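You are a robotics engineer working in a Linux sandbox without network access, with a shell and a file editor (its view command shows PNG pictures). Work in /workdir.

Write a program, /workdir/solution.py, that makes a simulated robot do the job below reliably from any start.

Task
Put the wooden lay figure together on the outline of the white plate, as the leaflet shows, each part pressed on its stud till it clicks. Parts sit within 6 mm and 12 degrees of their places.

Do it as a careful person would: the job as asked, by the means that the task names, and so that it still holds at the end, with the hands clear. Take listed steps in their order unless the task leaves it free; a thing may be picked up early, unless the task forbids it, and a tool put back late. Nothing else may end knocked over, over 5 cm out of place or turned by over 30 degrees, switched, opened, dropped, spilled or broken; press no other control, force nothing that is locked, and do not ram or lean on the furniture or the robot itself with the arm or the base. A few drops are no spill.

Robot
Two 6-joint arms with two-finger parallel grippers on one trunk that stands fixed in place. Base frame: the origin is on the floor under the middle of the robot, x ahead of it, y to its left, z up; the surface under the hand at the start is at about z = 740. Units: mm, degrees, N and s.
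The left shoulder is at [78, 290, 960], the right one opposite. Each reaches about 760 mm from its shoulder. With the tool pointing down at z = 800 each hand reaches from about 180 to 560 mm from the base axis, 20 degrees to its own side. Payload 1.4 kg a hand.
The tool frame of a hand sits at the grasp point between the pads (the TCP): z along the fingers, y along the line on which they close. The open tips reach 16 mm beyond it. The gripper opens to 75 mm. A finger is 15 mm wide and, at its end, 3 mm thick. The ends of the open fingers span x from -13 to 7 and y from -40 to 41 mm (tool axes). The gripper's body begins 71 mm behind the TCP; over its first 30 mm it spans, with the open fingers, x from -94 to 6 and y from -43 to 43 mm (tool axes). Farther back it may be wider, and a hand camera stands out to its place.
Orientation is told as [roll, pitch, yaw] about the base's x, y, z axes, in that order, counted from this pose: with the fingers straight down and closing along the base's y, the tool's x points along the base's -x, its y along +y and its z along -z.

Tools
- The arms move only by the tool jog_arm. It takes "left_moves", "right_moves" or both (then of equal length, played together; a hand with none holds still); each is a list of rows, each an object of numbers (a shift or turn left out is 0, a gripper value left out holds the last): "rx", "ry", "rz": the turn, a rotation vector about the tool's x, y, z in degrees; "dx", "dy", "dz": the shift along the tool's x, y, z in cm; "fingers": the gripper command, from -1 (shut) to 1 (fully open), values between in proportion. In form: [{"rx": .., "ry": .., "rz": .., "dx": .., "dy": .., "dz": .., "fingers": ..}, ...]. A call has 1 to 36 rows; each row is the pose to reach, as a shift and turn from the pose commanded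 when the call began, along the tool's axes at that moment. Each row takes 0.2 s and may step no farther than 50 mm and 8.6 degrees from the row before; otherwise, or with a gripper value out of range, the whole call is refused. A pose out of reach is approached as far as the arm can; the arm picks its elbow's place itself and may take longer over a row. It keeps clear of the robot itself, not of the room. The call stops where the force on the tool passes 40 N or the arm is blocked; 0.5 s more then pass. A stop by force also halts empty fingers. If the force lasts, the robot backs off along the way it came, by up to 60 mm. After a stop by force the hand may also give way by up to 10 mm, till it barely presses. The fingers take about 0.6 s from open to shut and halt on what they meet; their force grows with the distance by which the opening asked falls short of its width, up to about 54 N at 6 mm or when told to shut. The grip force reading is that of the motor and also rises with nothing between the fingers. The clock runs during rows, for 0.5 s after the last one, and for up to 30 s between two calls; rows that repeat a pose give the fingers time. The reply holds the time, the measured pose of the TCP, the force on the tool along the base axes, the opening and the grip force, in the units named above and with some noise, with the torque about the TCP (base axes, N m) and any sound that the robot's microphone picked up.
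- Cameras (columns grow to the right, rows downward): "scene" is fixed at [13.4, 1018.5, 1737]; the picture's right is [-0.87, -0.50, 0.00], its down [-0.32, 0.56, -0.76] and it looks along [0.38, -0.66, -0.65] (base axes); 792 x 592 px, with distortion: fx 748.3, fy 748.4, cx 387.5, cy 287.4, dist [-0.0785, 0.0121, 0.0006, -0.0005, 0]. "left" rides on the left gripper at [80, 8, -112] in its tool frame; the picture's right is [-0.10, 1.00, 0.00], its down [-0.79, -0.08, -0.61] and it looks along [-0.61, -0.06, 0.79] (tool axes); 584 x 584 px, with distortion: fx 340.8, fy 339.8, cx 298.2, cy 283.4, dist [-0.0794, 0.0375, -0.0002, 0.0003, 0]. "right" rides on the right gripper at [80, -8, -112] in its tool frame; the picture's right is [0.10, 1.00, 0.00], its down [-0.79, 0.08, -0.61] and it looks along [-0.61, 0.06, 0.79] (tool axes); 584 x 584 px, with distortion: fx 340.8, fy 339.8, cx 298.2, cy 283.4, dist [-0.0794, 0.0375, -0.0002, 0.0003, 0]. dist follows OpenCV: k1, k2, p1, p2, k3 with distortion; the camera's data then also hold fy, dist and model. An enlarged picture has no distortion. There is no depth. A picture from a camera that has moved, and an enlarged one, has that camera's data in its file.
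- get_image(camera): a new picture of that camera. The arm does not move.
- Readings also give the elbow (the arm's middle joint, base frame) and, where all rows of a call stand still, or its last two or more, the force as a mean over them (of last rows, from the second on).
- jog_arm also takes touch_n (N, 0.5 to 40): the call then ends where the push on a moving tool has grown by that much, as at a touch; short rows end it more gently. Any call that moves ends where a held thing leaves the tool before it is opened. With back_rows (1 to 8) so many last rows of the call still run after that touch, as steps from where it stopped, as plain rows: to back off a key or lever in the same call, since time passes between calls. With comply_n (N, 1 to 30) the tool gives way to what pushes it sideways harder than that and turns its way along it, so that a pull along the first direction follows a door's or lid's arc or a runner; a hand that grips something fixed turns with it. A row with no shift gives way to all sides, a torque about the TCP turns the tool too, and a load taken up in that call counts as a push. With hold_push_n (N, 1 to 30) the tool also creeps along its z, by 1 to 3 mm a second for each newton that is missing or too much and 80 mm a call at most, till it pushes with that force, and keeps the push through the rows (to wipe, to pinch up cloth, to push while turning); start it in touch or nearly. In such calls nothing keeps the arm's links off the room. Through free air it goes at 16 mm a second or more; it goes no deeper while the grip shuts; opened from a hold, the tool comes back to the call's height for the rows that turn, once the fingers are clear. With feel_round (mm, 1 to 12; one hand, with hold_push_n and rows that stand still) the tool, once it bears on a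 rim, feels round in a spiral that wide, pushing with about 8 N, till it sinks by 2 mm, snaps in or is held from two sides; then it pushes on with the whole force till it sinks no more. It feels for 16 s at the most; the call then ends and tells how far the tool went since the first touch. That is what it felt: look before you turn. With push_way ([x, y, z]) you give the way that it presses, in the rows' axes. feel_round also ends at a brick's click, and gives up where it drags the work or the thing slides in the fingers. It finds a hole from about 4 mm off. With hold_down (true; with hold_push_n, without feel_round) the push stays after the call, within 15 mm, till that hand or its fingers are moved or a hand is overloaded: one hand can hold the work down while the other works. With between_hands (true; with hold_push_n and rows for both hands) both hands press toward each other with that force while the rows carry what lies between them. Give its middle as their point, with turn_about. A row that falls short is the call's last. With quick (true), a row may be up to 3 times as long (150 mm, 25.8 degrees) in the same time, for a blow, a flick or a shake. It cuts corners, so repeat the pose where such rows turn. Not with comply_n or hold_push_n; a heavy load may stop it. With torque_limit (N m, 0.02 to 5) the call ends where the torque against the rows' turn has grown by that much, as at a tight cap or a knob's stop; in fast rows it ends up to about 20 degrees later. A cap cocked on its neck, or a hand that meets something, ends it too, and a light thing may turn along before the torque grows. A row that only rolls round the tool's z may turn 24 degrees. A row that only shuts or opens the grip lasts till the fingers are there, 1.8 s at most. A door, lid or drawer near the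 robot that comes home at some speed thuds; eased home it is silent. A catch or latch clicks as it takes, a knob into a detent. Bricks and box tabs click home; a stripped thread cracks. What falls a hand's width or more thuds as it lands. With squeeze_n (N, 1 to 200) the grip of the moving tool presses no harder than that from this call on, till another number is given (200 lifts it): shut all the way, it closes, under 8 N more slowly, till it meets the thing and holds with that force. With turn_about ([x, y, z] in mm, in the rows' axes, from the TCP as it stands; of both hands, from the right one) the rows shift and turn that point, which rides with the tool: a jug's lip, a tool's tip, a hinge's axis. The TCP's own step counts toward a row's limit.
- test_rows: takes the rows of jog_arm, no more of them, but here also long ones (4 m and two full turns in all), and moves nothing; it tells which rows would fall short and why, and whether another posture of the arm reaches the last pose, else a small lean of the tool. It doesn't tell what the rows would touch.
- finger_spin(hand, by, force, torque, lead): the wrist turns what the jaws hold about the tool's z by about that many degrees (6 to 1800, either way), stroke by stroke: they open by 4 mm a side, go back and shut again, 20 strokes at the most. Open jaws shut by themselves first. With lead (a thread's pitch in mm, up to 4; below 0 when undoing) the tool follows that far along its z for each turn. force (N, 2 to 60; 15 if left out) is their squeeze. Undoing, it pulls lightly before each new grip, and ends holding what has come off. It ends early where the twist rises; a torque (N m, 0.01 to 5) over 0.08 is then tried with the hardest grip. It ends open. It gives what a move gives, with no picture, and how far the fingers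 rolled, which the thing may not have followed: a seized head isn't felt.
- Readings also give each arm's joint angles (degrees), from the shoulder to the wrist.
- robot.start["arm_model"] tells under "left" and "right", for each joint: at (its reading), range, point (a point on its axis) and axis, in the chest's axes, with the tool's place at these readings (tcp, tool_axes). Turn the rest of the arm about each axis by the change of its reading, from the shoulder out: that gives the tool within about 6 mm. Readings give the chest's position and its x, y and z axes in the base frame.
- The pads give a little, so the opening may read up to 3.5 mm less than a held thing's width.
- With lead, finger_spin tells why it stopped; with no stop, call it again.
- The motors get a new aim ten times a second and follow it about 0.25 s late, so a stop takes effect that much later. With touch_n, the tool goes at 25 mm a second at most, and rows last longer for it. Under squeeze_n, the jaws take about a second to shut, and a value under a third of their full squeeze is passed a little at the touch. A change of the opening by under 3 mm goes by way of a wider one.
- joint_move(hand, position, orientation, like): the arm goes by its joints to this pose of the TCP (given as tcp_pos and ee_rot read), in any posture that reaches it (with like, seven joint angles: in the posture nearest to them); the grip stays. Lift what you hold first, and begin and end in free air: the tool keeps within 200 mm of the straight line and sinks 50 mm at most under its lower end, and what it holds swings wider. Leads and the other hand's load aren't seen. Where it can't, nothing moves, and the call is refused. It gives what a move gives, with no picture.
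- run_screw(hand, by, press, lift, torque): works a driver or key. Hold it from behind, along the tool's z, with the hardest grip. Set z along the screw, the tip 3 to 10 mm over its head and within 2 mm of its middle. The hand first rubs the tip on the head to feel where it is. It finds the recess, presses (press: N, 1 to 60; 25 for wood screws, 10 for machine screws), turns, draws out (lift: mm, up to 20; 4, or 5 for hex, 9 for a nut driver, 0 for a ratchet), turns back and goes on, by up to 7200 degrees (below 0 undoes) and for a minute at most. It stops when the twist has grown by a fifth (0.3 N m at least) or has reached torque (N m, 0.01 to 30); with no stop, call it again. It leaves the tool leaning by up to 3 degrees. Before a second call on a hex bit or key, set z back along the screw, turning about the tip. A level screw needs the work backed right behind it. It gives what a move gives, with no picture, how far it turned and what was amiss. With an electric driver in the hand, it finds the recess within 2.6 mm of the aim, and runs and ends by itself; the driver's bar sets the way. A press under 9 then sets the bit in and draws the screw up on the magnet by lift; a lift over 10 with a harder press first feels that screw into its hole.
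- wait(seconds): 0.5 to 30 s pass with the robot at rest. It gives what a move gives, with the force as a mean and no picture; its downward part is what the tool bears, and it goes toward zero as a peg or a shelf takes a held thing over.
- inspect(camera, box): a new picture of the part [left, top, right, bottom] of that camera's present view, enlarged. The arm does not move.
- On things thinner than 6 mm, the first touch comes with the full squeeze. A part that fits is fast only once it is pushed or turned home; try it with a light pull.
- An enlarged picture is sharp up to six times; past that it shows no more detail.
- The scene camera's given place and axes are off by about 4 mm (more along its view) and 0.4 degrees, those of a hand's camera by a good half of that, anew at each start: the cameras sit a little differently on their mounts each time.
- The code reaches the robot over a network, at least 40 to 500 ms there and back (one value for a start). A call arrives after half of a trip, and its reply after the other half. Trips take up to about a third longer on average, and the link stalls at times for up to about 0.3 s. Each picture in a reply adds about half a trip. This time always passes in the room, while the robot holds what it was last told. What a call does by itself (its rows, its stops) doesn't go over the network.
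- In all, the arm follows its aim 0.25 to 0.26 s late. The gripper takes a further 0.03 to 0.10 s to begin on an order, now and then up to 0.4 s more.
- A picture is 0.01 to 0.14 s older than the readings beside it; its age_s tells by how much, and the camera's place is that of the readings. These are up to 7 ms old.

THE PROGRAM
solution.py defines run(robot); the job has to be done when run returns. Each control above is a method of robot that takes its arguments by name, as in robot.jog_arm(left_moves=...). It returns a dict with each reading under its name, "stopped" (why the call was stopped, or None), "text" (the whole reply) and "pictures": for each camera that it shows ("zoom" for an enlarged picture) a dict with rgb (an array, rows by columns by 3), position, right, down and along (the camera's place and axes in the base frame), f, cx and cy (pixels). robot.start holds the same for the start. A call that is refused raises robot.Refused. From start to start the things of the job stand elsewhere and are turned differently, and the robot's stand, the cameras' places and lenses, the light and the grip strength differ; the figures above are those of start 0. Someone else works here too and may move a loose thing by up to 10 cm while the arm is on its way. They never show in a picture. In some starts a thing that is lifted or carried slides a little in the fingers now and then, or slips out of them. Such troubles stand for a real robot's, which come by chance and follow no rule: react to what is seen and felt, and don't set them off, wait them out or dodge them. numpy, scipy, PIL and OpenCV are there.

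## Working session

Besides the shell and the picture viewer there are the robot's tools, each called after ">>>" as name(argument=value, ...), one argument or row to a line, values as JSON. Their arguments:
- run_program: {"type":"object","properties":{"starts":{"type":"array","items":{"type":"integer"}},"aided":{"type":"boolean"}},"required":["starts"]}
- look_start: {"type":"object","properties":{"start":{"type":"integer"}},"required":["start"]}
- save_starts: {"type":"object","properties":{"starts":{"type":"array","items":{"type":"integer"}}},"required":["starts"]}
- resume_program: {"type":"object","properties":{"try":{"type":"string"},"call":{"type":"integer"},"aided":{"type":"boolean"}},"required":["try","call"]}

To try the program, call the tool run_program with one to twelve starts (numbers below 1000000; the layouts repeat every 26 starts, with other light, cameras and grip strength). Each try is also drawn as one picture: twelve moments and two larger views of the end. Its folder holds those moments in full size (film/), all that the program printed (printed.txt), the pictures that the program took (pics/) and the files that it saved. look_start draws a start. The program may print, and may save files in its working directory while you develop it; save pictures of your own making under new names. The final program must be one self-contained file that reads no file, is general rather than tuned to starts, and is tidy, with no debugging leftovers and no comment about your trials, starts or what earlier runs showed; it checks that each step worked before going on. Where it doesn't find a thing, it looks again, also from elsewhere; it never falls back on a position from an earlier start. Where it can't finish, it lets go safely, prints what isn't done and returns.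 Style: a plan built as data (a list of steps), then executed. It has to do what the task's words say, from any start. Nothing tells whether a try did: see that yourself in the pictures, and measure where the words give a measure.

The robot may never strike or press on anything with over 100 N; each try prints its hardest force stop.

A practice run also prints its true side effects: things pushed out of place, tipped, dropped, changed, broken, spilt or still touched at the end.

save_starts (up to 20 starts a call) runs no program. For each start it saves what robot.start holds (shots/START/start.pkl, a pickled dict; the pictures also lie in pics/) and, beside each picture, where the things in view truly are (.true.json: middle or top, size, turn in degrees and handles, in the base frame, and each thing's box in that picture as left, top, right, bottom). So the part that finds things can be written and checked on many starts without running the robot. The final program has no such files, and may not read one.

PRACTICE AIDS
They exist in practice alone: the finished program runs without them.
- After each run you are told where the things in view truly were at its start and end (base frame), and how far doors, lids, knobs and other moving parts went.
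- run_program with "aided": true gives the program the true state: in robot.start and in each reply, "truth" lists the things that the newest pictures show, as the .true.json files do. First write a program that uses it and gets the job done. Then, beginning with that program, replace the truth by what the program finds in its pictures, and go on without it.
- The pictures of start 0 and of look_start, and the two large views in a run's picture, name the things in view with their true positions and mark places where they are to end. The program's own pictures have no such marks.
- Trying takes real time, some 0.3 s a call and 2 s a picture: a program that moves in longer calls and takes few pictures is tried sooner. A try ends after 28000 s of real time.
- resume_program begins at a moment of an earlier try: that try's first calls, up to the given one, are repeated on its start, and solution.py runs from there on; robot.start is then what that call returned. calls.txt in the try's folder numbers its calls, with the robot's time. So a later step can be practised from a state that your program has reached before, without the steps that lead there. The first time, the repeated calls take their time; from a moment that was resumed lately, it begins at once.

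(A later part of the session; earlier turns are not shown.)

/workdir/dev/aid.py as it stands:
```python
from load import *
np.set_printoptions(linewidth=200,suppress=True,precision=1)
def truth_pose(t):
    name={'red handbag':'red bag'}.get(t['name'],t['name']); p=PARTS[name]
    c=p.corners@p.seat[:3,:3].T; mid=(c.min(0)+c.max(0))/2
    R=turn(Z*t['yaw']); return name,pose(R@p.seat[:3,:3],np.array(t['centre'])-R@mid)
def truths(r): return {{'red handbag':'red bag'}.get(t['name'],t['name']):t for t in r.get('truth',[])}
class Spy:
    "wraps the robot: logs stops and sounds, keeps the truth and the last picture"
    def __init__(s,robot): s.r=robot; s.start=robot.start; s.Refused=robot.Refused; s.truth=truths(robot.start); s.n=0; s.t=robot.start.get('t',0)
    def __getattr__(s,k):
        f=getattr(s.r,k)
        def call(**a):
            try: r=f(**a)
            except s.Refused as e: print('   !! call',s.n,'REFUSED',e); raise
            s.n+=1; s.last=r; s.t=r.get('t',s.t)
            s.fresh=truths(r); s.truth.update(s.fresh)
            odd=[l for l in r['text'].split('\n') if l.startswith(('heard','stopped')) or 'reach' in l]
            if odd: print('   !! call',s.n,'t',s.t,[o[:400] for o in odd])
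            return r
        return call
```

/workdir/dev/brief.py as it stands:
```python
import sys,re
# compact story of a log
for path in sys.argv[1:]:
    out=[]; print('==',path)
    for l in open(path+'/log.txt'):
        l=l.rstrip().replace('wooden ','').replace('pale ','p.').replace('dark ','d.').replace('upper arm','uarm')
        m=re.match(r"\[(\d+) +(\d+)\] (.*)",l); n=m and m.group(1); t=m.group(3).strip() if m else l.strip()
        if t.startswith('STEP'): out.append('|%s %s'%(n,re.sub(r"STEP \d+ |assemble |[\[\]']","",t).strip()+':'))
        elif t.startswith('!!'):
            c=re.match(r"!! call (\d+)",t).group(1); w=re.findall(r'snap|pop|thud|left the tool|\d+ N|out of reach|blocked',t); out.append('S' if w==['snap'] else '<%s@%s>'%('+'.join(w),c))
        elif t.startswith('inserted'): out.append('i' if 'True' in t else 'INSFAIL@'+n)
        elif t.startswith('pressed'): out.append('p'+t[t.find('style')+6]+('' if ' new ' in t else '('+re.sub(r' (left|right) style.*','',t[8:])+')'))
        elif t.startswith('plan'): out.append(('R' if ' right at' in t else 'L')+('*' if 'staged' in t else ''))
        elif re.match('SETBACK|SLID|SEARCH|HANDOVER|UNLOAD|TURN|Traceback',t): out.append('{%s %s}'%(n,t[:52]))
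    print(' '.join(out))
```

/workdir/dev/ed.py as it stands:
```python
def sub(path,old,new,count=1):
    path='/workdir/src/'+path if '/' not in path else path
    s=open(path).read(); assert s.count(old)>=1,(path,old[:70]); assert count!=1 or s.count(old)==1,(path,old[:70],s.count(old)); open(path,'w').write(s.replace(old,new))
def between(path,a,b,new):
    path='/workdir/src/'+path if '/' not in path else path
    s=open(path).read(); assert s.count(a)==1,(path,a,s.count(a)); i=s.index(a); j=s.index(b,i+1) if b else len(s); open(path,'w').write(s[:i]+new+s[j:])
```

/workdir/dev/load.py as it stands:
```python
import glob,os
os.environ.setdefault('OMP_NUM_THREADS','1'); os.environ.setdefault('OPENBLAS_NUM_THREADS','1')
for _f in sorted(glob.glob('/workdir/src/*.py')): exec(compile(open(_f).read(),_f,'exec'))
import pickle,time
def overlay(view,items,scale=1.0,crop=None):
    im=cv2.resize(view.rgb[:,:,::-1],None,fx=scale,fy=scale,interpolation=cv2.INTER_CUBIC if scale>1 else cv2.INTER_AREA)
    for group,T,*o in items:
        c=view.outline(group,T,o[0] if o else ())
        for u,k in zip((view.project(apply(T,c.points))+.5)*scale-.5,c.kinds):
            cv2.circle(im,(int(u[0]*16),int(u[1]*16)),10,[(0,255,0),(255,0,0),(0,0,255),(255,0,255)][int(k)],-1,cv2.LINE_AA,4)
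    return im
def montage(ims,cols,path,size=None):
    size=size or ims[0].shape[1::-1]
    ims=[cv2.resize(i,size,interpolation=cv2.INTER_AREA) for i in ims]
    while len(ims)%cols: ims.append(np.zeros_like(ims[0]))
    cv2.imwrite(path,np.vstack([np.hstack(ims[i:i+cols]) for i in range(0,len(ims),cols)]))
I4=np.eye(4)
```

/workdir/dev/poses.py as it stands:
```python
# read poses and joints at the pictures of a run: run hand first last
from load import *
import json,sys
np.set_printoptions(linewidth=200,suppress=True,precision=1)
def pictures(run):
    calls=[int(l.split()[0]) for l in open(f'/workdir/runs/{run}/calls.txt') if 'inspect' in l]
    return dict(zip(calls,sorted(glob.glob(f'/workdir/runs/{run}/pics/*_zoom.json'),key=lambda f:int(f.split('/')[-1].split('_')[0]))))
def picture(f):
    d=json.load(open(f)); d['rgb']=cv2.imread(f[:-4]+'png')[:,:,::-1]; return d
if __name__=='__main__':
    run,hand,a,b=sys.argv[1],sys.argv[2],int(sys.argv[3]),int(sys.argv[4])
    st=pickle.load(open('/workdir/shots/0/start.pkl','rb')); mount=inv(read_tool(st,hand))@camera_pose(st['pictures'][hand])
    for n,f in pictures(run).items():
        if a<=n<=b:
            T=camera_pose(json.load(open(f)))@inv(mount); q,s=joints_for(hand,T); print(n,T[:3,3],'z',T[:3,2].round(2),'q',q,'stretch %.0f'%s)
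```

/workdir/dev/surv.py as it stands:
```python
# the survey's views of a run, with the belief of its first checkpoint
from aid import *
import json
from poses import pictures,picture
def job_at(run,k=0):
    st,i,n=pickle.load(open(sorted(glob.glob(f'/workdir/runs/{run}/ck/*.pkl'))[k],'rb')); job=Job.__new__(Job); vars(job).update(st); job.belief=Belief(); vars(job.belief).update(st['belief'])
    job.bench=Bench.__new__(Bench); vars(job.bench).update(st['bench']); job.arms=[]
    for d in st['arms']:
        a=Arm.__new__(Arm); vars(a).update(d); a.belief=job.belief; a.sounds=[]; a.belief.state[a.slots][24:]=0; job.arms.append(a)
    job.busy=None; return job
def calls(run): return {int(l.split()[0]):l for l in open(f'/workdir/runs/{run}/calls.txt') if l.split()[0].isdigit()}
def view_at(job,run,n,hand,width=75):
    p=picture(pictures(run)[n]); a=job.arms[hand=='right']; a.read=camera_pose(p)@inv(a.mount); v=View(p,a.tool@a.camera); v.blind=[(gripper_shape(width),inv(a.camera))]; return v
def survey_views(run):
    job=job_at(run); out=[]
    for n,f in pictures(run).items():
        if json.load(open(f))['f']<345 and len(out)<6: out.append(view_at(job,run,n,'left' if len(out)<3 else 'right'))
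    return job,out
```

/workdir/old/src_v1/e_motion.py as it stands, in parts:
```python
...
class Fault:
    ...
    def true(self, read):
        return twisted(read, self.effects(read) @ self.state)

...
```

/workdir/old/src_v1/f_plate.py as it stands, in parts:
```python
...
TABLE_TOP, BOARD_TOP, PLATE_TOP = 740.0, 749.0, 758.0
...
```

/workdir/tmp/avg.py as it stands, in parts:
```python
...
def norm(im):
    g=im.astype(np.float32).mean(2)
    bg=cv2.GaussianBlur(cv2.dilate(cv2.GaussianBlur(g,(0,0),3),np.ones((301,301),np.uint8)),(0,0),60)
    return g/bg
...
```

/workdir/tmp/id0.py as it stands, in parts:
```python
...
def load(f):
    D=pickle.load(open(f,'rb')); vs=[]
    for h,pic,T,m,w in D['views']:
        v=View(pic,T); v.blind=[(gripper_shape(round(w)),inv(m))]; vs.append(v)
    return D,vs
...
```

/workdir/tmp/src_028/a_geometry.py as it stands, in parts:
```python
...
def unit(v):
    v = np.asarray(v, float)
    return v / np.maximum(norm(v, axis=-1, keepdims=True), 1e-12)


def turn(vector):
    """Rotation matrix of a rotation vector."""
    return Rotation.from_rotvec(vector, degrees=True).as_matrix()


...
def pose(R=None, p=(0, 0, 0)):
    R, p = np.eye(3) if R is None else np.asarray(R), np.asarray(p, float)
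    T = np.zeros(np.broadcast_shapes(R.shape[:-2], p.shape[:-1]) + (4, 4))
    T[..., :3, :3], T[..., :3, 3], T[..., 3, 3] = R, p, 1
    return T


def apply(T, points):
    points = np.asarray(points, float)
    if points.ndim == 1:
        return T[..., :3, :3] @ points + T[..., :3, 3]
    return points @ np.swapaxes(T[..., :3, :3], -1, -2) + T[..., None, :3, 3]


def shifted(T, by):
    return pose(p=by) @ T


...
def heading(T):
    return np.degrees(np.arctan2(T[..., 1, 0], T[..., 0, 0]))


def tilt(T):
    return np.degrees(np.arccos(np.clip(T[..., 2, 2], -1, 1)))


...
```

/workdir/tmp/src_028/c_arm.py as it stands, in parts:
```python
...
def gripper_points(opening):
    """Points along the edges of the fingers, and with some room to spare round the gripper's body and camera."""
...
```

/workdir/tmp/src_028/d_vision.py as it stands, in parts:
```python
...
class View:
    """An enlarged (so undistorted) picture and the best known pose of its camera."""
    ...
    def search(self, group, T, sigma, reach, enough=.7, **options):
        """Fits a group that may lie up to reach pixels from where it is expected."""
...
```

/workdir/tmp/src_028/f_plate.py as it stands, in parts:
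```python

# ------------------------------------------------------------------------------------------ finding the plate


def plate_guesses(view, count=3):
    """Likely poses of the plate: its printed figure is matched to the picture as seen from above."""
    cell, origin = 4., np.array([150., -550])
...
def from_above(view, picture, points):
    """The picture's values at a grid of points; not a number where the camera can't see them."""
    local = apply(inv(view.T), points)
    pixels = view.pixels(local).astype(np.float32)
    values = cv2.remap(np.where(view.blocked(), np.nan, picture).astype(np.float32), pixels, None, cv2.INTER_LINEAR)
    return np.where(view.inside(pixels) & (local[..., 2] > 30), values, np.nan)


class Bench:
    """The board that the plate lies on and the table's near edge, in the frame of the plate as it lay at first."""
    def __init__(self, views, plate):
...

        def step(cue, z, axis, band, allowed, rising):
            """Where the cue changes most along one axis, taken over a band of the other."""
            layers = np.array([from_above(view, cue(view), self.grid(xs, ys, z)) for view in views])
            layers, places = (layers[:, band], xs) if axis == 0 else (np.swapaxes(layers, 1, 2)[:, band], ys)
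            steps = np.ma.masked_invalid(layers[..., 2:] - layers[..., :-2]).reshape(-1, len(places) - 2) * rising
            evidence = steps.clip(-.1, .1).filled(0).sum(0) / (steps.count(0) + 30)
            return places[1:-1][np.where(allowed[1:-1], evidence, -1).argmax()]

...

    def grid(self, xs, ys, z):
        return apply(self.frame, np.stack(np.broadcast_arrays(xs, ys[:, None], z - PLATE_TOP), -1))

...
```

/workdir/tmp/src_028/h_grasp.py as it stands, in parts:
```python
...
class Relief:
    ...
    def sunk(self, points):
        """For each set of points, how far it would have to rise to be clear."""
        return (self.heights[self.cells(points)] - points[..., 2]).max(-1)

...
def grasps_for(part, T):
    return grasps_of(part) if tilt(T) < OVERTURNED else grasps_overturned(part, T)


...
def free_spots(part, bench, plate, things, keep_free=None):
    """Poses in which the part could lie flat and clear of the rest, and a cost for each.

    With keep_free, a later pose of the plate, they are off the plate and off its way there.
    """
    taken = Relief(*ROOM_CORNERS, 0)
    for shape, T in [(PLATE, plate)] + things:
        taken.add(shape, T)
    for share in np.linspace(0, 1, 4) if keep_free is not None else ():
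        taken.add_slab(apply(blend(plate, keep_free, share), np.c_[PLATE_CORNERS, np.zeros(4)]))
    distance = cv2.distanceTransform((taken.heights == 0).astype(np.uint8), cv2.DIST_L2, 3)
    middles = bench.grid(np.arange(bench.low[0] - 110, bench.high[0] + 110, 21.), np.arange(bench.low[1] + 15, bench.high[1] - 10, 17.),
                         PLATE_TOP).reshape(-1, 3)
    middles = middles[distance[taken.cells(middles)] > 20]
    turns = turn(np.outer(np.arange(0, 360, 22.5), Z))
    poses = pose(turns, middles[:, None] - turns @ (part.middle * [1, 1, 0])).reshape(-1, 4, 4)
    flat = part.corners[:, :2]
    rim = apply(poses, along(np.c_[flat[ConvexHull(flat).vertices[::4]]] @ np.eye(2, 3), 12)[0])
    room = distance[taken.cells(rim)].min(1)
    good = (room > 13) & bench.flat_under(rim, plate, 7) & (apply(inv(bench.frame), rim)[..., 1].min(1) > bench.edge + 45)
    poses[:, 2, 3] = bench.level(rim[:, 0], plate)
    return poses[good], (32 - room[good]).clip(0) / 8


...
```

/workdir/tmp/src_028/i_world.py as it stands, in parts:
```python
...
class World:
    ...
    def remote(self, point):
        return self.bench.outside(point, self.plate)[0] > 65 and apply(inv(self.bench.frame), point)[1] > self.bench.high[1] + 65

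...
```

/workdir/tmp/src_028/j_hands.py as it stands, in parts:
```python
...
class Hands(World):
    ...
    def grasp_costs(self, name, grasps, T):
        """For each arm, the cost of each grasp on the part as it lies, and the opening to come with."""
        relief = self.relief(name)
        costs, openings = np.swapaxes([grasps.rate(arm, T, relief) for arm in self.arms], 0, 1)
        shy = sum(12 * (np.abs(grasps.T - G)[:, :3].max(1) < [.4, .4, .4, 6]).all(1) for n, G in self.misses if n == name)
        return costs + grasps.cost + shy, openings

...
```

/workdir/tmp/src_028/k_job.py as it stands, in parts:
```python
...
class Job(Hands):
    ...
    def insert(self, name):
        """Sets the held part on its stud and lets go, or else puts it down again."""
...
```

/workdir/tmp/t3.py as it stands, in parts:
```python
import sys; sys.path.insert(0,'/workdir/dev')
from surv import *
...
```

View /workdir/runs/028_start20/film.png

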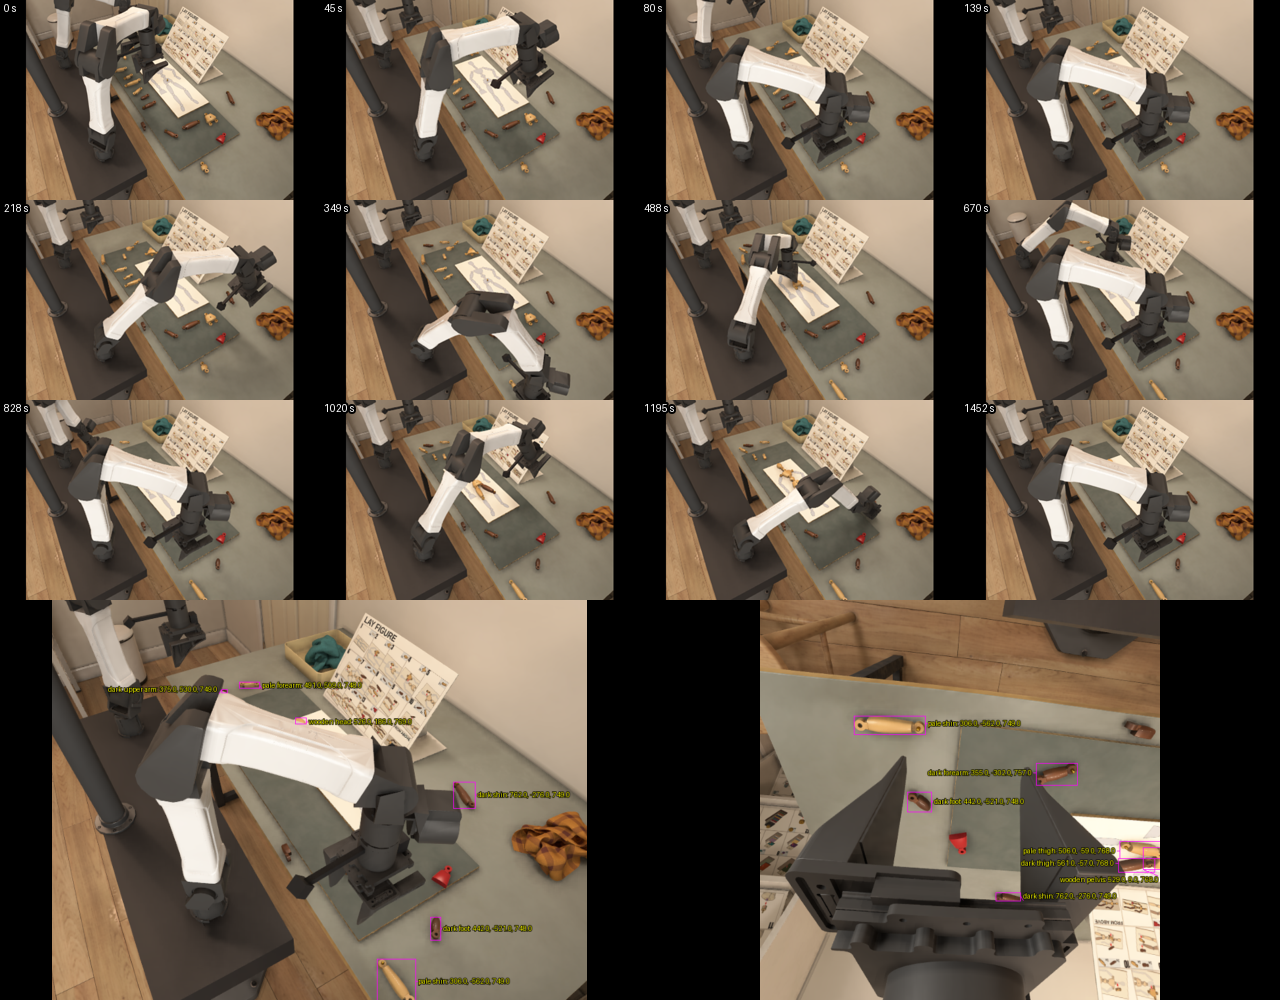

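>>> save_starts(
  starts=[13,14,15,16,17,18,19,20,21,22],
)

```text
shots/13: start.pkl, pics/000_scene.true.json, pics/000_right.true.json, pics/000_left.true.json
shots/14: start.pkl, pics/000_scene.true.json, pics/000_right.true.json, pics/000_left.true.json
shots/15: start.pkl, pics/000_scene.true.json, pics/000_right.true.json, pics/000_left.true.json
shots/16: start.pkl, pics/000_scene.true.json, pics/000_right.true.json, pics/000_left.true.json
shots/17: start.pkl, pics/000_scene.true.json, pics/000_right.true.json, pics/000_left.true.json
shots/18: start.pkl, pics/000_scene.true.json, pics/000_right.true.json, pics/000_left.true.json
shots/19: start.pkl, pics/000_scene.true.json, pics/000_right.true.json, pics/000_left.true.json
shots/20: start.pkl, pics/000_scene.true.json, pics/000_right.true.json, pics/000_left.true.json
shots/21: start.pkl, pics/000_scene.true.json, pics/000_right.true.json, pics/000_left.true.json
shots/22: start.pkl, pics/000_scene.true.json, pics/000_right.true.json, pics/000_left.true.json
```

```bash
cd /workdir; cat > tmp/t4.py <<'E'
import sys; sys.path.insert(0,'/workdir/dev')
from surv import *
for d in sorted(glob.glob('runs/02[5-8]_start*'),key=lambda d:int(d.split('start')[1])):
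    run=d.split('/')[1]
    if not glob.glob(d+'/ck/*'): continue
    job=job_at(run,0); out=[]
    for n,T in job.loose.items():
        part=PARTS[n]; m=apply(T,part.middle); c=job.grasp_costs(n,grasps_for(part,T),T)[0].min(); r=norm(np.abs(m[:2])-[60,300])
        if c>9 or r>650: out.append('%s r%.0f (%.0f %.0f) back%+.0f hd%.0f tilt%.0f cost%.0f'%(n.replace('wooden ',''),r,*m[:2],apply(inv(job.bench.frame),m)[1]-job.bench.high[1],heading(T),tilt(T),c))
    print(run[4:],len(job.loose),' | '.join(out))
E
python tmp/t4.py
```

```text
start0 18 pelvis r604 (664 -302) back-16 hd-72 tilt0 cost13
start1 18 
start1 18 
start2 18 
start3 18 red bag r651 (708 -361) back-73 hd49 tilt1 cost9 | waist r654 (713 -251) back-69 hd-45 tilt0 cost12 | chest r710 (766 376) back-15 hd20 tilt0 cost5
start4 18 
start5 18 pelvis r602 (655 -209) back-80 hd-66 tilt0 cost12 | chest r672 (708 479) back-26 hd22 tilt0 cost5
start6 18 
start6 18 
start7 18 
start8 18 
start10 18 waist r635 (692 -359) back+11 hd76 tilt28 costinf
start11 18 
start13 18 pale foot r693 (753 296) back+72 hd-137 tilt1 costinf
start14 18 waist r680 (738 -351) back+10 hd-106 tilt34 costinf | chest r667 (726 254) back+1 hd-86 tilt0 cost6
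start15 17 chest r637 (697 308) back-32 hd157 tilt0 cost10 | pale shin r307 (366 321) back-362 hd92 tilt97 costinf
start16 18 pelvis r585 (641 -372) back+14 hd80 tilt13 cost13
start17 18 pelvis r634 (692 -356) back-38 hd-75 tilt0 cost13
start18 18 chest r661 (714 401) back+22 hd-87 tilt8 cost6
start19 18 pale foot r699 (751 404) back+79 hd-83 tilt1 costinf
start20 18 pale thigh r251 (293 394) back-347 hd67 tilt158 cost10 | dark shin r698 (757 -267) back+122 hd64 tilt0 costinf
start21 18 
start22 18 
```

```bash
cd /workdir; cat > tmp/t5.py <<'E'
import sys; sys.path.insert(0,'/workdir/dev')
from surv import *
job=job_at('028_start20',9); name='dark shin'; part,T=PARTS[name],job.loose[name]
around,relief=job.relief(name),job.relief(); arm=job.arms[1]; way=np.array([-70.,0,0])
middle, top, points = apply(T, part.middle), apply(T, part.corners)[:, 2].max(), gripper_points(0)
bearing = np.degrees(np.arctan2(middle[1] - 300 * SIDE[arm.hand], middle[0] - 60))
lean, spin = (a.reshape(-1, 1) for a in np.meshgrid([35, 45, 52, 58], [-105, -90, -45, 45, 90, 105]))
R = (turn(bearing * Z) @ turn(-lean * Y) @ turn(spin * Z) @ DOWN)[:, None]
behind = np.arange(9,31,3)
tools = pose(R, middle - np.outer(behind, unit(way)) - R @ (FINGER_TIP * Z))
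others = np.max([around.sunk(apply(shifted(tools, share * way), points)) for share in np.linspace(0, 1, 7)], axis=0) + 4
own = relief.sunk(apply(tools, points)) - 2
tools[..., 2, 3] += np.maximum(own, others)
meets = (own > others + 2) | (behind > 0) & (relief.sunk(apply(shifted(tools, 9 * unit(way)), points)) > 3)
slack = np.min([arm.slack(shifted(tools, by)) for by in (0 * Z, 30 * Z, way)], axis=0)
print(top)
for i in range(len(lean)): print(lean[i],spin[i],'own',own[i].round(),'others',others[i].round(),'slack',slack[i].round(),meets[i]*1)
E
python tmp/t5.py | cut -c1-200; for s in 13 14 20 19; do python - <<E
import json
t=json.load(open('/workdir/shots/$s/pics/000_scene.true.json'))['things']
print($s,[(x['name'],x.get('centre'),x.get('size'),x.get('yaw')) for x in t if not any(k in x['name'] for k in('wooden','pale','dark','red'))])
E
done
```

```text
761.1274348935559
[35] [-105] own [128. 128. 133. 133. 139. 139. 139. 144.] others [134. 134. 139. 139. 145. 145. 145. 150.] slack [-31. -33. -36. -38. -41. -43. -45. -48.] [0 0 0 0 0 0 0 0]
[45] [-105] own [ 82.  82.  88.  95. 127. 134. 134. 134.] others [ 88.  88.  94. 101. 133. 140. 140. 140.] slack [  3.   1.  -2.  -5. -11. -14. -17. -19.] [0 0 0 0 0 0 0 0]
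[52] [-105] own [ 51.  80.  80.  88.  88.  88.  95. 103.] others [ 57.  86.  86.  94.  94.  94. 101. 109.] slack [21. 17. 15. 13. 10.  8.  6.  3.] [0 0 0 0 0 0 0 0]
[58] [-105] own [43. 43. 51. 59. 59. 86. 95. 95.] others [ 49.  49.  57.  65.  65.  92. 101. 101.] slack [21. 21. 21. 21. 21. 20. 18. 15.] [0 0 0 0 0 0 0 0]
[35] [-90] own [ 84.  84.  96. 136. 136. 136. 136. 136.] others [ 90.  90. 102. 142. 142. 142. 142. 142.] slack [-31. -33. -37. -46. -48. -50. -52. -54.] [0 0 0 0 0 0 0 0]
[45] [-90] own [ 55.  55.  92.  92.  92.  92.  92. 107.] others [ 61.  61.  98.  98.  98.  98.  98. 113.] slack [ -0.  -3.  -9. -11. -13. -15. -17. -21.] [0 0 0 0 0 0 0 0]
[52] [-90] own [ 48.  48.  48.  48.  64.  64. 100. 100.] others [ 54.  54.  54.  54.  70.  70. 106. 106.] slack [16. 14. 12. 10.  7.  5. -1. -3.] [0 0 0 0 0 0 0 0]
[58] [-90] own [20. 20. 55. 55. 55. 55. 72. 72.] others [26. 26. 61. 61. 61. 61. 78. 78.] slack [26. 24. 23. 21. 19. 17. 14. 12.] [0 0 0 0 0 0 0 0]
[35] [-45] own [163. 167. 167. 167. 167. 167. 167. 167.] others [169. 173. 173. 173. 173. 173. 173. 173.] slack [-67. -70. -72. -74. -76. -78. -80. -81.] [0 0 0 0 0 0 0 0]
[45] [-45] own [158. 158. 163. 168. 168. 173. 173. 173.] others [164. 164. 169. 174. 174. 179. 179. 179.] slack [-35. -37. -40. -43. -45. -48. -50. -52.] [0 0 0 0 0 0 0 0]
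[52] [-45] own [122. 127. 127. 163. 163. 168. 174. 174.] others [128. 133. 133. 169. 169. 174. 180. 180.] slack [ -7. -10. -13. -22. -24. -27. -30. -32.] [0 0 0 0 0 0 0 0]
[58] [-45] own [115. 121. 127. 127. 127. 127. 167. 173.] others [121. 127. 133. 133. 133. 133. 173. 179.] slack [  9.   6.   3.   1.  -1.  -3. -12. -16.] [0 0 0 0 0 0 0 0]
[35] [45] own [204. 204. 204. 204. 204. 204. 204. 204.] others [210. 210. 210. 210. 210. 210. 210. 210.] slack [-77. -79. -81. -83. -85. -87. -89. -91.] [0 0 0 0 0 0 0 0]
[45] [45] own [205. 205. 205. 205. 205. 205. 205. 205.] others [211. 211. 211. 211. 211. 211. 211. 211.] slack [-46. -48. -50. -52. -54. -56. -58. -60.] [0 0 0 0 0 0 0 0]
[52] [45] own [207. 207. 207. 207. 207. 207. 207. 207.] others [213. 213. 213. 213. 213. 213. 213. 213.] slack [-26. -28. -30. -32. -34. -36. -37. -39.] [0 0 0 0 0 0 0 0]
[58] [45] own [208. 208. 208. 208. 208. 208. 208. 208.] others [214. 214. 214. 214. 214. 214. 214. 214.] slack [ -9. -11. -13. -15. -17. -19. -21. -23.] [0 0 0 0 0 0 0 0]
[35] [90] own [224. 224. 224. 224. 224. 224. 224. 224.] others [230. 230. 230. 230. 230. 230. 230. 230.] slack [-62. -64. -66. -68. -70. -72. -73. -75.] [0 0 0 0 0 0 0 0]
[45] [90] own [228. 228. 228. 228. 228. 228. 228. 228.] others [234. 234. 234. 234. 234. 234. 234. 234.] slack [-33. -35. -37. -39. -41. -43. -45. -46.] [0 0 0 0 0 0 0 0]
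[52] [90] own [231. 231. 231. 231. 231. 231. 231. 231.] others [237. 237. 237. 237. 237. 237. 237. 237.] slack [-14. -16. -18. -20. -22. -24. -26. -27.] [0 0 0 0 0 0 0 0]
[58] [90] own [234. 234. 234. 234. 234. 234. 234. 234.] others [240. 240. 240. 240. 240. 240. 240. 240.] slack [  1.  -1.  -3.  -5.  -7.  -9. -10. -12.] [0 0 0 0 0 0 0 0]
[35] [105] own [224. 224. 226. 226. 226. 226. 226. 226.] others [230. 230. 232. 232. 232. 232. 232. 232.] slack [-54. -56. -59. -61. -62. -64. -66. -68.] [0 0 0 0 0 0 0 0]
[45] [105] own [228. 228. 228. 233. 233. 233. 233. 233.] others [234. 234. 234. 239. 239. 239. 239. 239.] slack [-26. -28. -29. -33. -34. -36. -38. -40.] [0 0 0 0 0 0 0 0]
[52] [105] own [232. 232. 232. 237. 237. 237. 237. 237.] others [238. 238. 238. 243. 243. 243. 243. 243.] slack [ -7.  -9. -11. -14. -16. -18. -20. -22.] [0 0 0 0 0 0 0 0]
[58] [105] own [235. 235. 235. 241. 241. 242. 242. 242.] others [241. 241. 241. 247. 247. 248. 248. 248.] slack [ 8.  6.  4. -0. -2. -4. -6. -8.] [0 0 0 0 0 0 0 0]
13 []
14 []
20 []
19 []
```

```bash
cd /workdir; for d in runs/02[4-8]_start*; do grep -H -B6 "SLID" $d/log.txt 2>/dev/null | grep -E "SEARCH|SLID" | head -8 | sed 's/log.txt//; s/runs.//' | cut -c1-150; done | grep -v "028_start14\|028_start20"; python dev/brief.py runs/028_start{13,19,22} | cut -c1-1800
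```

```text
027_start10/-[182  426]  SEARCH wooden waist [ 710. -329.  755.]
027_start10/:[186  432]  SLID wooden waist [ 692. -359.  755.] to [ 702. -343.  751.] tilt 0
027_start2/-[1306 2418]  SEARCH dark hand [ 650. -328.  749.]
027_start2/:[1310 2421]  SLID dark hand [ 650. -293.  749.] to [ 632. -328.  749.] tilt 92
027_start2/-[1318 2432]  SEARCH dark hand [ 562. -328.  749.]
027_start2/:[1322 2437]  SLID dark hand [ 632. -328.  749.] to [ 636. -328.  748.] tilt 91
027_start2/-[1330 2447]  SEARCH dark hand [ 566. -328.  748.]
027_start2/:[1334 2451]  SLID dark hand [ 636. -328.  748.] to [ 635. -330.  748.] tilt 91
027_start2/-[1342 2461]  SEARCH dark hand [ 565. -330.  748.]
027_start2/:[1346 2466]  SLID dark hand [ 635. -330.  748.] to [ 638. -331.  748.] tilt 91
028_start13/:[681 1379]  SLID pale foot [753. 296. 749.] to [716. 353. 747.] tilt 0
028_start19/-[671 1260]  SEARCH pale foot [691. 439. 749.]
028_start19/:[676 1266]  SLID pale foot [751. 404. 749.] to [697. 421. 748.] tilt 91
== runs/028_start13
|0 look_round: {68 SEARCH chest [577.  -4. 758.]} |75 clear_the_way: R* R* R* R* {123 SEARCH p.forearm [327.  30. 749.]} <left the tool@124> {129 SETBACK the p.forearm slipped out of the fingers} R* L* <left the tool@155> {155 SETBACK the left arm was stopped on its way} {155 SEARCH p.hand [373. 530. 749.]} {164 SETBACK the p.hand slipped out of the fingers} L* L* |190 pull_plate: |203 pelvis: R* R i S p1 |247 waist: R* L {271 SETBACK the waist doesn't show in the hand} L i S p1 |307 chest: L* {309 SEARCH chest [614. 310. 760.]} L* L {348 SEARCH chest [458.  97. 769.]} INSFAIL@352 L {358 SEARCH chest [460.  66. 749.]} {362 SETBACK the chest slipped out of the fingers} L i <snap+pop@388> p1 S p1(waist) |404 neck: L* L i S p1 |450 head: L i S p1 |478 d.thigh: R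 i S p1 |512 p.thigh: L i S p1 |540 d.shin: R i S p1 |576 p.shin: R i S p1 |603 d.foot: R i S p1 |637 p.foot: {646 SEARCH p.foot [718. 356. 749.]} {681 SLID p.foot [753. 296. 749.] to [716. 353. 747.] til} L* R i S p1 |724 d.uarm: R* L i S p1 |772 p.uarm: L i S p1 |804 d.forearm: R* L i S p1 |849 p.forearm: L S i |873 d.hand: R* L i S p1 |915 p.hand: L* {922 HANDOVER p.hand} R i S p1 |971 red bag: R i S p1 |1004 check_figure: |1012 push_plate_back: |1023 withdraw:
== runs/028_start19
|0 look_round: {62 SEARCH p.foot [572.  98. 758.]} |163 clear_the_way: L* L* R* L* L* |233 pull_plate: |249 pelvis: R* L i S p1 |302 waist: R* L i S p1 |353 chest: L* L i <snap+pop@404> p1 S p1(waist) |417 neck: L i S p1 |451 head: L S i |478 d.thigh: L i S p1 |509 p.thigh: L i S p1 |543 d.shin: R i S p1 |579 p.shin: L* R i S p1 |627 d.foot: R i S p1 |662 p.foot: {671 SEARCH p.foot [691. 439. 749.]} {676 SLID p.foot [751. 404. 749.] to [697. 421. 748.] til} L* {684 HANDOVER p.foot} {684 SETBACK the p.foot can't be passed to the other hand} L i S p1 |725 d.uarm: L i S p1 |756 p.uarm: L* L i S p1 |800 d.forearm: R* L i S p1 |853 p.forearm: L i S p1 |885 d.hand: R* L i S p1 |929 p.hand: L i S p1 |961 red bag: R* R i S p1 |1007 check_figure: |1015 push_plate_back: |1028 withdraw:
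== runs/028_start22
|0 look_round: |64 clear_the_way: R* L* R* R* R* R* <40 N@148> |150 pull_plate: |162 pelvis: R* R i S p1 |207 waist: R S i |230 chest: L i <snap+pop@264> p1 S p1(waist) |280 neck: L* L i S p1 |326 head: L i S p1 |352 d.thigh: R i S p1 |391 p.thigh: L S i |422 d.shin: R i S p1 |456 p.shin: R i S p1 |487 d.foot: R i S p1 |514 p.foot: L* R i S p1 |560 d.uarm: L i S p1 |596 p.uarm: L i S p1 |631 d.forearm: R* R i S p1 |681 p.forearm: R i S p1 |718 d.hand: R i S p1 |754 p.hand: R i S p1 |789 red bag: R i S p1 |825 check_figure: |833 push_plate_back: |843 withdraw:
```

```bash
cd /workdir; awk -F'[][ ]' '$2>=136 && $2<=151 || /call 14[0-9]/' runs/028_start22/log.txt | cut -c1-330; echo; awk -F'[][ ]' '$2>=113 && $2<=165 || /call 1[2-6][0-9]/' runs/028_start13/log.txt | cut -c1-250 | head -60
```

```text
[137  408]    refit pale shin 0.91/414 [ 0.2 -0.4  0.2  0.8 -0.2  1.7]
[137  410]    spot cost 1.7 [ 304. -248.  749.]
[137  410]  plan pale hand right at [376. 101. 750.] tilt 1 tip [23.1 -0.   3. ] lean -0 w 16.0 open 32.0 cost 0.0 slack 17 staged
[139  415]    refit pale hand 0.89/343 [-0.3  0.6  0.2 -1.8  2.5  1. ]
[142  419]    grip 0.0 -> 14.4 [-2.3 -2.1  0.8] aim [-0.1  0.2 -0.2 -1.  -0.8 -2.3]
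[144  422]    load True 0.86/232 [-1.3  0.3  0.6 -0.5 -0.3  0.8]
[144  423]    spot cost 2.1 [ 304. -269.  749.]
[146  430]    load True 0.85/230 [-0.  -0.1  0.1 -0.1 -0.1  0. ]
   !! call 148 t 231.9 ['stopped in row 1 (right hand): the force on the tool passed its limit at 40 N (the readings are from after the stop); the commanded pose is now the measured one']
[148  434]    grip 24.9 -> 27.3 [0.3 0.3 4.4] aim [0. 0. 0. 0. 0. 0.]
[150  437]    refit pale hand 0.89/342 [ 0.4  0.3 -0.2  1.   0.5  1.2]
[150  437] STEP 2 pull_plate []

[113  357]    grip 26.5 -> 26.0 [-0.1  0.5  0.5] aim [-0.  -0.2 -0.3  0.  -0.5 -5.4]
[115  359]    refit dark foot 0.81/251 [-0.6  0.1  0.2  0.6  0.6  1.8]
[115  360]  plan pale forearm right at [381.   6. 763.] tilt 174 tip [52.6  0.1  7.6] lean -24 w 16.1 open 25.1 cost 3.0 slack 12 staged
[117  365]    refit pale forearm 0.69/272 [ 2.6  0.7 -0.1 -2.1 -1.  -2.5]
[122  372]    grip 0.0 -> 14.5 [-1.5 -0.2  2. ] aim [ 0.1  0.1  0.2  0.4  0.3 -0.9]
[123  374]  SEARCH pale forearm [327.  30. 749.]
   !! call 124 t 203.4 ['stopped in row 1 (right hand): the held thing left the tool; the commanded pose is now the measured one']
[127  382]    sight l False 0.33/2577 [0. 0. 0. 0. 0. 0.]
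[129  394]    study [346.  19. 755.] [('pale forearm', 0.86, 0.79, 0), ('pale hand', 0.48, 0.63, 1)]
[129  394] SETBACK the pale forearm slipped out of the fingers
[129  396]    spot cost 2.8 [ 437. -413.  749.]
[129  396]  plan pale shin right at [444.  84. 750.] tilt 1 tip [24.6  0.   4.7] lean 20 w 20.0 open 36.0 cost 0.6 slack 17 staged
[132  408]    refit pale shin 0.86/413 [ 0.9  0.4 -0.2 -1.3 -0.9  0.3]
[136  413]    grip 0.0 -> 17.7 [0.4 0.7 0. ] aim [ 0.1 -0.   0.3 -0.   0.1  0.6]
[138  417]    load True 0.85/340 [-2.8  0.   0.2 -0.1 -0.1  0.7]
[138  418]    spot cost 4.0 [ 437. -413.  749.]
[140  424]    load True 0.86/340 [-0.1  0.   0.1 -0.1 -0.1  0. ]
[142  429]    grip 28.2 -> 28.7 [-0.5  0.3  0.7] aim [-0.1 -0.3  0.   1.1 -0.3 -0.2]
[144  431]    refit pale shin 0.88/413 [ 0.1 -0.1 -0.2  0.  -0.3  1.6]
[144  434]    spot cost 1.9 [373. 381. 749.]
[144  434]  plan pale hand left at [423. 144. 751.] tilt 0 tip [23.1 -0.   3. ] lean -0 w 16.0 open 32.0 cost 0.0 slack 45 staged
[147  441]    refit pale hand 0.80/343 [-0.2 -0.  -0.  -0.3  0.2 -0.7]
[150  444]    grip 0.0 -> 14.6 [-0.9  0.7  0.7] aim [ 0.5 -0.  -0.2 -1.2  2.2 -2.7]
[152  447]    load True 0.75/239 [-0.1 -0.1 -0.1  0.3 -0.   0.3]
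[152  448]    spot cost 2.3 [381. 508. 740.]
[154  460]    load False 0.24/190 [ 0.  0. -0.  0.  0.  0.]
[154  461]    spot cost 2.3 [356. 318. 749.]
   !! call 155 t 267.4 ['stopped in row 1 (left hand): the held thing left the tool; the commanded pose is now the measured one']
[155  465] SETBACK the left arm was stopped on its way
[155  465]  SEARCH pale hand [373. 530. 749.]
[157  471]    sight l False 0.26/915 [0. 0. 0. 0. 0. 0.]
[159  476]    study [400. 538. 755.] [('wooden neck', 0.27, 0.39, 23), ('pale foot', 0.21, 0.34, 1)]
[161  483]    sight l False 0.25/722 [0. 0. 0. 0. 0. 0.]
[164  487]    study [393. 535. 755.] [('pale hand', 0.68, 0.82, 89), ('pale foot', 0.23, 0.5, 0)]
[164  487] SETBACK the pale hand slipped out of the fingers
[164  488]    spot cost 3.4 [373. 340. 749.]
[164  488]  plan pale thigh left at [445. 205. 749.] tilt 1 tip [27.4 -0.   3. ] lean -0 w 23.8 open 39.8 cost 0.4 slack 47 staged
```

```bash
cd /workdir; python dev/poses.py 028_start22 right 139 152; sed -n 145,151p runs/028_start22/calls.txt; python - <<'E'
import sys; sys.path.insert(0,'dev')
from surv import *
P=pictures('028_start22'); ims=[cv2.resize(cv2.imread(P[n][:-4]+'png'),(600,600)) for n in (146,150)]
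cv2.imwrite('tmp/m.png',np.hstack(ims))
E
```

```text
139 [345.8 107.7 815.1] z [ 0.   0.1 -1. ] q [49.9 62.5 47.4 65.7 86.8 51.8] stretch 494
144 [344.3 108.8 802.2] z [-0.   0.1 -1. ] q [50.  64.6 46.4 65.5 86.3 52. ] stretch 495
146 [ 307.  -249.3  808.3] z [ 0.   0.1 -1. ] q [ -0.6   7.9 140.   30.1  86.7  91.2] stretch 234
150 [ 300.6 -250.7  806.8] z [ 0.   0.1 -1. ] q [ -1.4   7.1 141.7  29.5  86.2  91.3] stretch 227
152 [529.8 -43.7 819.5] z [ 0.   0.1 -1. ] q [  32.4   64.8   41.7   69.9   87.3 -100.3] stretch 501
145 228.6 s jog_arm
146 228.8 s inspect
147 231.0 s jog_arm
148 231.9 s jog_arm
149 233.5 s jog_arm
150 233.7 s inspect
151 241.4 s jog_arm
```

View /workdir/tmp/m.png

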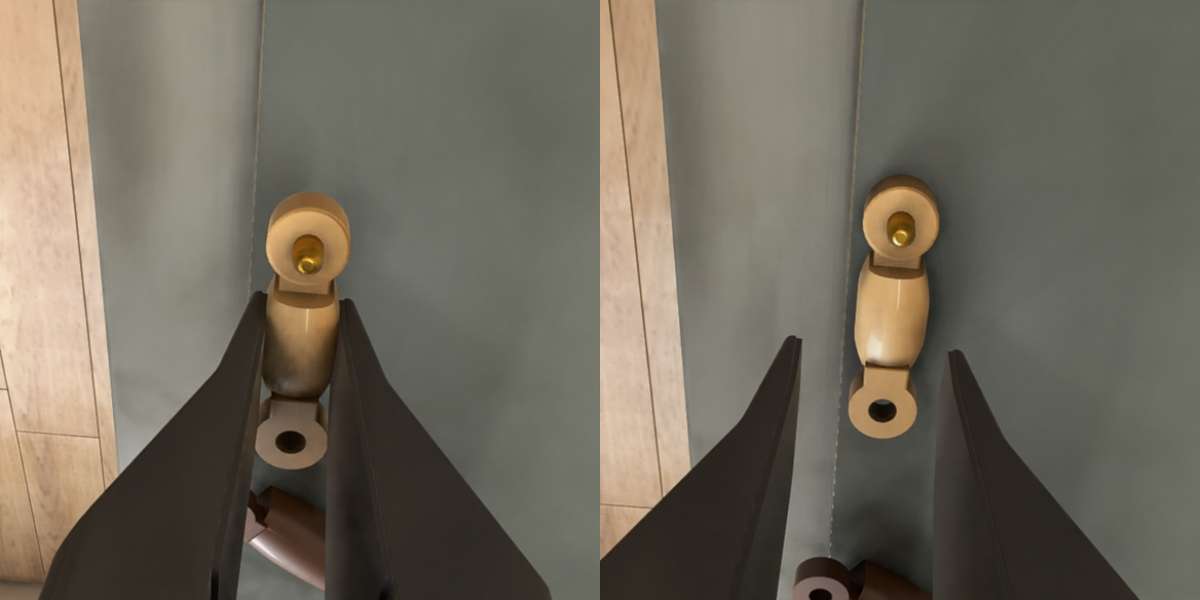

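```bash
cd /workdir; python - <<'E'
import sys,re; sys.path.insert(0,'dev')
from surv import *
for d in sorted(glob.glob('runs/02[7-8]_start*')):
    run=d.split('/')[1]
    if not glob.glob(d+'/ck/*'): continue
    job=job_at(run,0); job.bench.low[1]=-238; out=[]
    for l in open(d+'/log.txt'):
        m=re.search(r'study \[(.*?)\] (.*)',l)
        if m:
            p=np.array(m.group(1).split(),float); r=eval(m.group(2))
            if job.remote(p): out.append((r[0][2] if r else 0,r[0][1] if r else 0,r[0][0] if r else '',tuple(p[:2].astype(int).tolist())))
    if out: print(run,len(out),sorted(out)[::-1][:5])
E
```

```text
028_start15 22 [(0.52, 0.43, 'wooden neck', (851, -8)), (0.52, 0.38, 'pale foot', (847, -149)), (0.5, 0.37, 'wooden neck', (824, 70)), (0.49, 0.34, 'pale foot', (838, 78)), (0.46, 0.3, 'wooden neck', (848, 24))]
028_start18 128 [(0.58, 0.43, 'dark foot', (819, -43)), (0.54, 0.37, 'dark upper arm', (817, -62)), (0.54, 0.36, 'dark foot', (818, -64)), (0.52, 0.38, 'dark hand', (815, -61)), (0.51, 0.39, 'wooden head', (819, -43))]
028_start20 29 [(0.88, 0.81, 'dark shin', (748, -271)), (0.87, 0.81, 'dark shin', (748, -271)), (0.87, 0.8, 'dark shin', (748, -271)), (0.87, 0.8, 'dark shin', (747, -271)), (0.87, 0.79, 'dark shin', (748, -271))]
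```

```bash
cd /workdir; python - <<'E'
import sys; sys.path.insert(0,'dev')
from ed import *
between('f_plate.py','        def step(cue, z, axis, band, allowed, rising):','    def grid(self','''        def rises(cue, z, axis, band):
            """How steadily the cue rises at each place along one axis, taken over a band of the other."""
            layers = np.array([from_above(view, cue(view), self.grid(xs, ys, z)) for view in views])
            layers = layers[:, band] if axis == 0 else np.swapaxes(layers, 1, 2)[:, band]
            steps = np.ma.masked_invalid(np.gradient(layers, axis=2)).reshape(-1, layers.shape[2])
            return np.convolve(steps.clip(-.05, .05).filled(0).sum(0) / (steps.count(0) + 30), [1, 2, 1], "same")

        def dark_stretch(places, first, last, axis):
            """Where the board begins along an axis; it is darker than the table, and the plate lies on it."""
            fits = np.interp(places + BOARD_SIZE[axis], places, last) - first
            holds = (places < PLATE_CORNERS[0, axis] + 15) & (places + BOARD_SIZE[axis] > PLATE_CORNERS[2, axis] - 15)
            return places[holds][fits[holds].argmax()]

        (x0, y0), (x1, y1) = PLATE_CORNERS[0], PLATE_CORNERS[2]
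        sides = rises(View.shade, BOARD_TOP, 0, (ys > y0 - 60) & (ys < y1 - 10))
        left = dark_stretch(xs, sides, sides, 0)
        width = (xs > left) & (xs < left + BOARD_SIZE[0])
        beside = width & ((xs < x0 - 15) | (xs > x1 + 15))
        front = dark_stretch(ys, rises(View.shade, TABLE_TOP, 1, beside), rises(View.shade, BOARD_TOP, 1, beside), 1)
        self.low = np.array([left, front])
        self.high = self.low + BOARD_SIZE
        ahead = (ys < front - 14) & (ys > front - 120)
        self.edge = ys[ahead][rises(View.warmth, TABLE_TOP, 1, width)[ahead].argmin()]

''')
sub('f_plate.py','''finding the plate

''','''finding the plate

BOARD_SIZE = np.array([901, 341])

''')
sub('h_grasp.py',"(apply(inv(bench.frame), rim)[..., 1].min(1) > bench.edge + 45)","(apply(inv(bench.frame), rim)[..., 1].min(1) > bench.low[1] + 5)")
E
python - <<'E'
import sys; sys.path.insert(0,'/workdir/dev')
from surv import *
for d in sorted(glob.glob('/workdir/runs/02[5-8]_start*')):
    run=d.split('/')[-1]
    if not glob.glob(d+'/ck/*'): continue
    job,views=survey_views(run); b=Bench(views,job.bench.frame); o=job.bench
    alone=[Bench(views[k:k+3],job.bench.frame) for k in (0,3)]
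    print(run,b.low,b.high,b.edge,'old',o.low,o.edge,'| one arm',[(a.low.tolist(),float(a.edge)) for a in alone])
E
```

```text
Traceback (most recent call last):
  File "<stdin>", line 6, in <module>
  File "/workdir/src/f_plate.py", line 75, in __init__
    sides = rises(View.shade, BOARD_TOP, 0, (ys > y0 - 60) & (ys < y1 - 10))
  File "/workdir/src/f_plate.py", line 64, in rises
    layers = layers[:, band] if axis == 0 else np.swapaxes(layers, 1, 2)[:, band]
             ~~~~~~^^^^^^^^^
IndexError: too many indices for array: array is 1-dimensional, but 2 were indexed
```

```bash
cd /workdir; cat > tmp/t6.py <<'E'
import sys; sys.path.insert(0,'/workdir/dev')
from surv import *
for d in sorted(glob.glob('/workdir/runs/02[5-8]_start*')):
    run=d.split('/')[-1]
    if not glob.glob(d+'/ck/*'): continue
    job,views=survey_views(run)
    if len(views)<6: print(run,'no pics'); continue
    b=Bench(views,job.bench.frame); o=job.bench
    alone=[Bench(views[k:k+3],job.bench.frame) for k in (0,3)]
    print(run,b.low,b.high,b.edge,'old',o.low,o.edge,'| one arm',[(a.low.tolist(),float(a.edge)) for a in alone])
E
python tmp/t6.py
```

```text
025_start1 no pics
025_start11 no pics
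025_start6 no pics
025_start8 no pics
027_start0 [-442. -238.] [459. 103.] -278.0 old [-442. -238.] -278.0 | one arm [([-444.0, -240.0], -280.0), ([-438.0, -238.0], -278.0)]
027_start1 [-442. -238.] [459. 103.] -278.0 old [-442. -236.] -280.0 | one arm [([-444.0, -238.0], -278.0), ([-438.0, -238.0], -278.0)]
027_start10 [-440. -238.] [461. 103.] -278.0 old [-442. -236.] -280.0 | one arm [([-442.0, -238.0], -278.0), ([-440.0, -238.0], -278.0)]
027_start2 [-442. -238.] [459. 103.] -278.0 old [-442. -236.] -278.0 | one arm [([-444.0, -238.0], -278.0), ([-438.0, -238.0], -278.0)]
027_start3 [-442. -238.] [459. 103.] -278.0 old [-442. -236.] -278.0 | one arm [([-442.0, -238.0], -278.0), ([-440.0, -238.0], -278.0)]
027_start4 [-442. -238.] [459. 103.] -278.0 old [-440. -236.] -280.0 | one arm [([-442.0, -238.0], -278.0), ([-438.0, -238.0], -278.0)]
027_start5 [-442. -238.] [459. 103.] -278.0 old [-442. -238.] -276.0 | one arm [([-444.0, -238.0], -278.0), ([-442.0, -240.0], -278.0)]
027_start6 [-440. -238.] [461. 103.] -278.0 old [-442. -240.] -280.0 | one arm [([-442.0, -238.0], -278.0), ([-438.0, -238.0], -278.0)]
027_start7 [-440. -238.] [461. 103.] -278.0 old [-440. -236.] -278.0 | one arm [([-444.0, -238.0], -278.0), ([-438.0, -238.0], -278.0)]
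028_start13 [-440. -238.] [461. 103.] -278.0 old [-442. -238.] -278.0 | one arm [([-444.0, -238.0], -278.0), ([-438.0, -238.0], -278.0)]
028_start14 [-442. -238.] [459. 103.] -278.0 old [-442. -238.] -276.0 | one arm [([-444.0, -238.0], -278.0), ([-440.0, -238.0], -278.0)]
028_start15 [-444. -240.] [457. 101.] -278.0 old [-452. -276.] -314.0 | one arm [([-444.0, -240.0], -278.0), ([-444.0, -240.0], -278.0)]
028_start16 [-442. -240.] [459. 101.] -278.0 old [-442. -240.] -278.0 | one arm [([-444.0, -238.0], -278.0), ([-438.0, -240.0], -278.0)]
028_start17 [-442. -238.] [459. 103.] -278.0 old [-442. -238.] -278.0 | one arm [([-442.0, -238.0], -278.0), ([-442.0, -238.0], -278.0)]
028_start18 [-442. -238.] [459. 103.] -278.0 old [-442. -338.] -380.0 | one arm [([-444.0, -238.0], -278.0), ([-442.0, -238.0], -278.0)]
028_start19 [-440. -238.] [461. 103.] -278.0 old [-440. -238.] -280.0 | one arm [([-442.0, -238.0], -278.0), ([-440.0, -238.0], -278.0)]
028_start20 [-442. -238.] [459. 103.] -278.0 old [-442. -238.] -278.0 | one arm [([-444.0, -238.0], -278.0), ([-438.0, -238.0], -278.0)]
028_start21 [-444. -238.] [457. 103.] -278.0 old [-442. -240.] -278.0 | one arm [([-444.0, -238.0], -278.0), ([-442.0, -238.0], -278.0)]
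028_start22 [-442. -240.] [459. 101.] -278.0 old [-442. -240.] -278.0 | one arm [([-442.0, -238.0], -278.0), ([-438.0, -240.0], -278.0)]
```

```bash
cd /workdir; grep -h -E "sight|fingers" runs/028_start15/log.txt | head -14 | cut -c1-120; for s in 13 14 15 16 17 18 19 20 21 22; do echo $s $(grep -c "sight . True" runs/028_start$s/log.txt) $(grep -c "sight . False" runs/028_start$s/log.txt) $(grep "fingers" runs/028_start$s/log.txt | grep -v slipped | awk '{print $4,$5}') INSFAIL $(grep -c "inserted .* False" runs/028_start$s/log.txt) loadFalse $(grep -c "load False" runs/028_start$s/log.txt) placedFalse $(grep -c "placed .* False" runs/028_start$s/log.txt); done
```

```text
[6    9]    fingers True 0.82/157 [-0.6 -3.  -2.1]
[7   10]    sight l True 0.95/3369 [ 0.3 -0.4 -1.3  5.1 -6.2  0.7]
[9   12]    sight l True 0.95/2768 [ 0.1 -0.   0.4 -3.2  0.2  0.7]
[12   18]    fingers True 0.85/157 [-0.4  1.3 -1.5]
[13   19]    sight r True 0.97/3256 [ 1.6  0.4  0.2  0.3 -6.6  2.7]
[15   21]    sight r True 0.96/2544 [ 0.  -0.2 -0.3  2.  -0.9 -0.6]
[18   26]    sight l True 0.90/3554 [ 0.1  0.1 -0.1 -0.4 -0.7 -0.6]
[21   35]    sight l True 0.89/3324 [ 0.1 -0.2  0.1 -0.3 -1.5 -0.8]
[24   53]    sight l True 0.94/1905 [ 0.  -0.1 -0.1  1.3  0.   0.2]
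[28   82]    sight r True 0.92/3309 [ 0.1  0.   0.2 -0.4 -0.4  0.4]
[31  104]    sight r True 0.89/3280 [ 0.2  0.2 -0.  -0.5  1.2 -0.4]
[34  133]    sight r True 0.93/1812 [ 0.1  0.  -0.2  0.6 -0.5 -0. ]
[68  276]    sight r True 0.96/3498 [-0.  -0.   0.2 -0.9 -0.7 -0.1]
[71  280]    sight r True 0.93/3720 [ 0.  -0.   0.1 -0.3  0.1  0.1]
13 185 20 True 0.84/157 True 0.82/157 INSFAIL 1 loadFalse 2 placedFalse 9
14 22 24 True 0.81/157 True 0.84/157 INSFAIL 0 loadFalse 0 placedFalse 0
15 136 2 True 0.82/157 True 0.85/157 INSFAIL 1 loadFalse 0 placedFalse 4
16 219 7 True 0.82/157 True 0.84/157 INSFAIL 1 loadFalse 0 placedFalse 9
17 204 0 True 0.84/157 True 0.86/157 INSFAIL 1 loadFalse 0 placedFalse 3
18 218 0 True 0.85/157 True 0.84/157 INSFAIL 0 loadFalse 3 placedFalse 2
19 216 5 True 0.82/157 True 0.85/157 INSFAIL 0 loadFalse 0 placedFalse 4
20 112 24 True 0.84/157 True 0.84/157 INSFAIL 0 loadFalse 0 placedFalse 3
21 203 4 True 0.82/157 True 0.83/157 INSFAIL 0 loadFalse 0 placedFalse 5
22 195 1 True 0.81/157 True 0.83/157 INSFAIL 0 loadFalse 0 placedFalse 10
```

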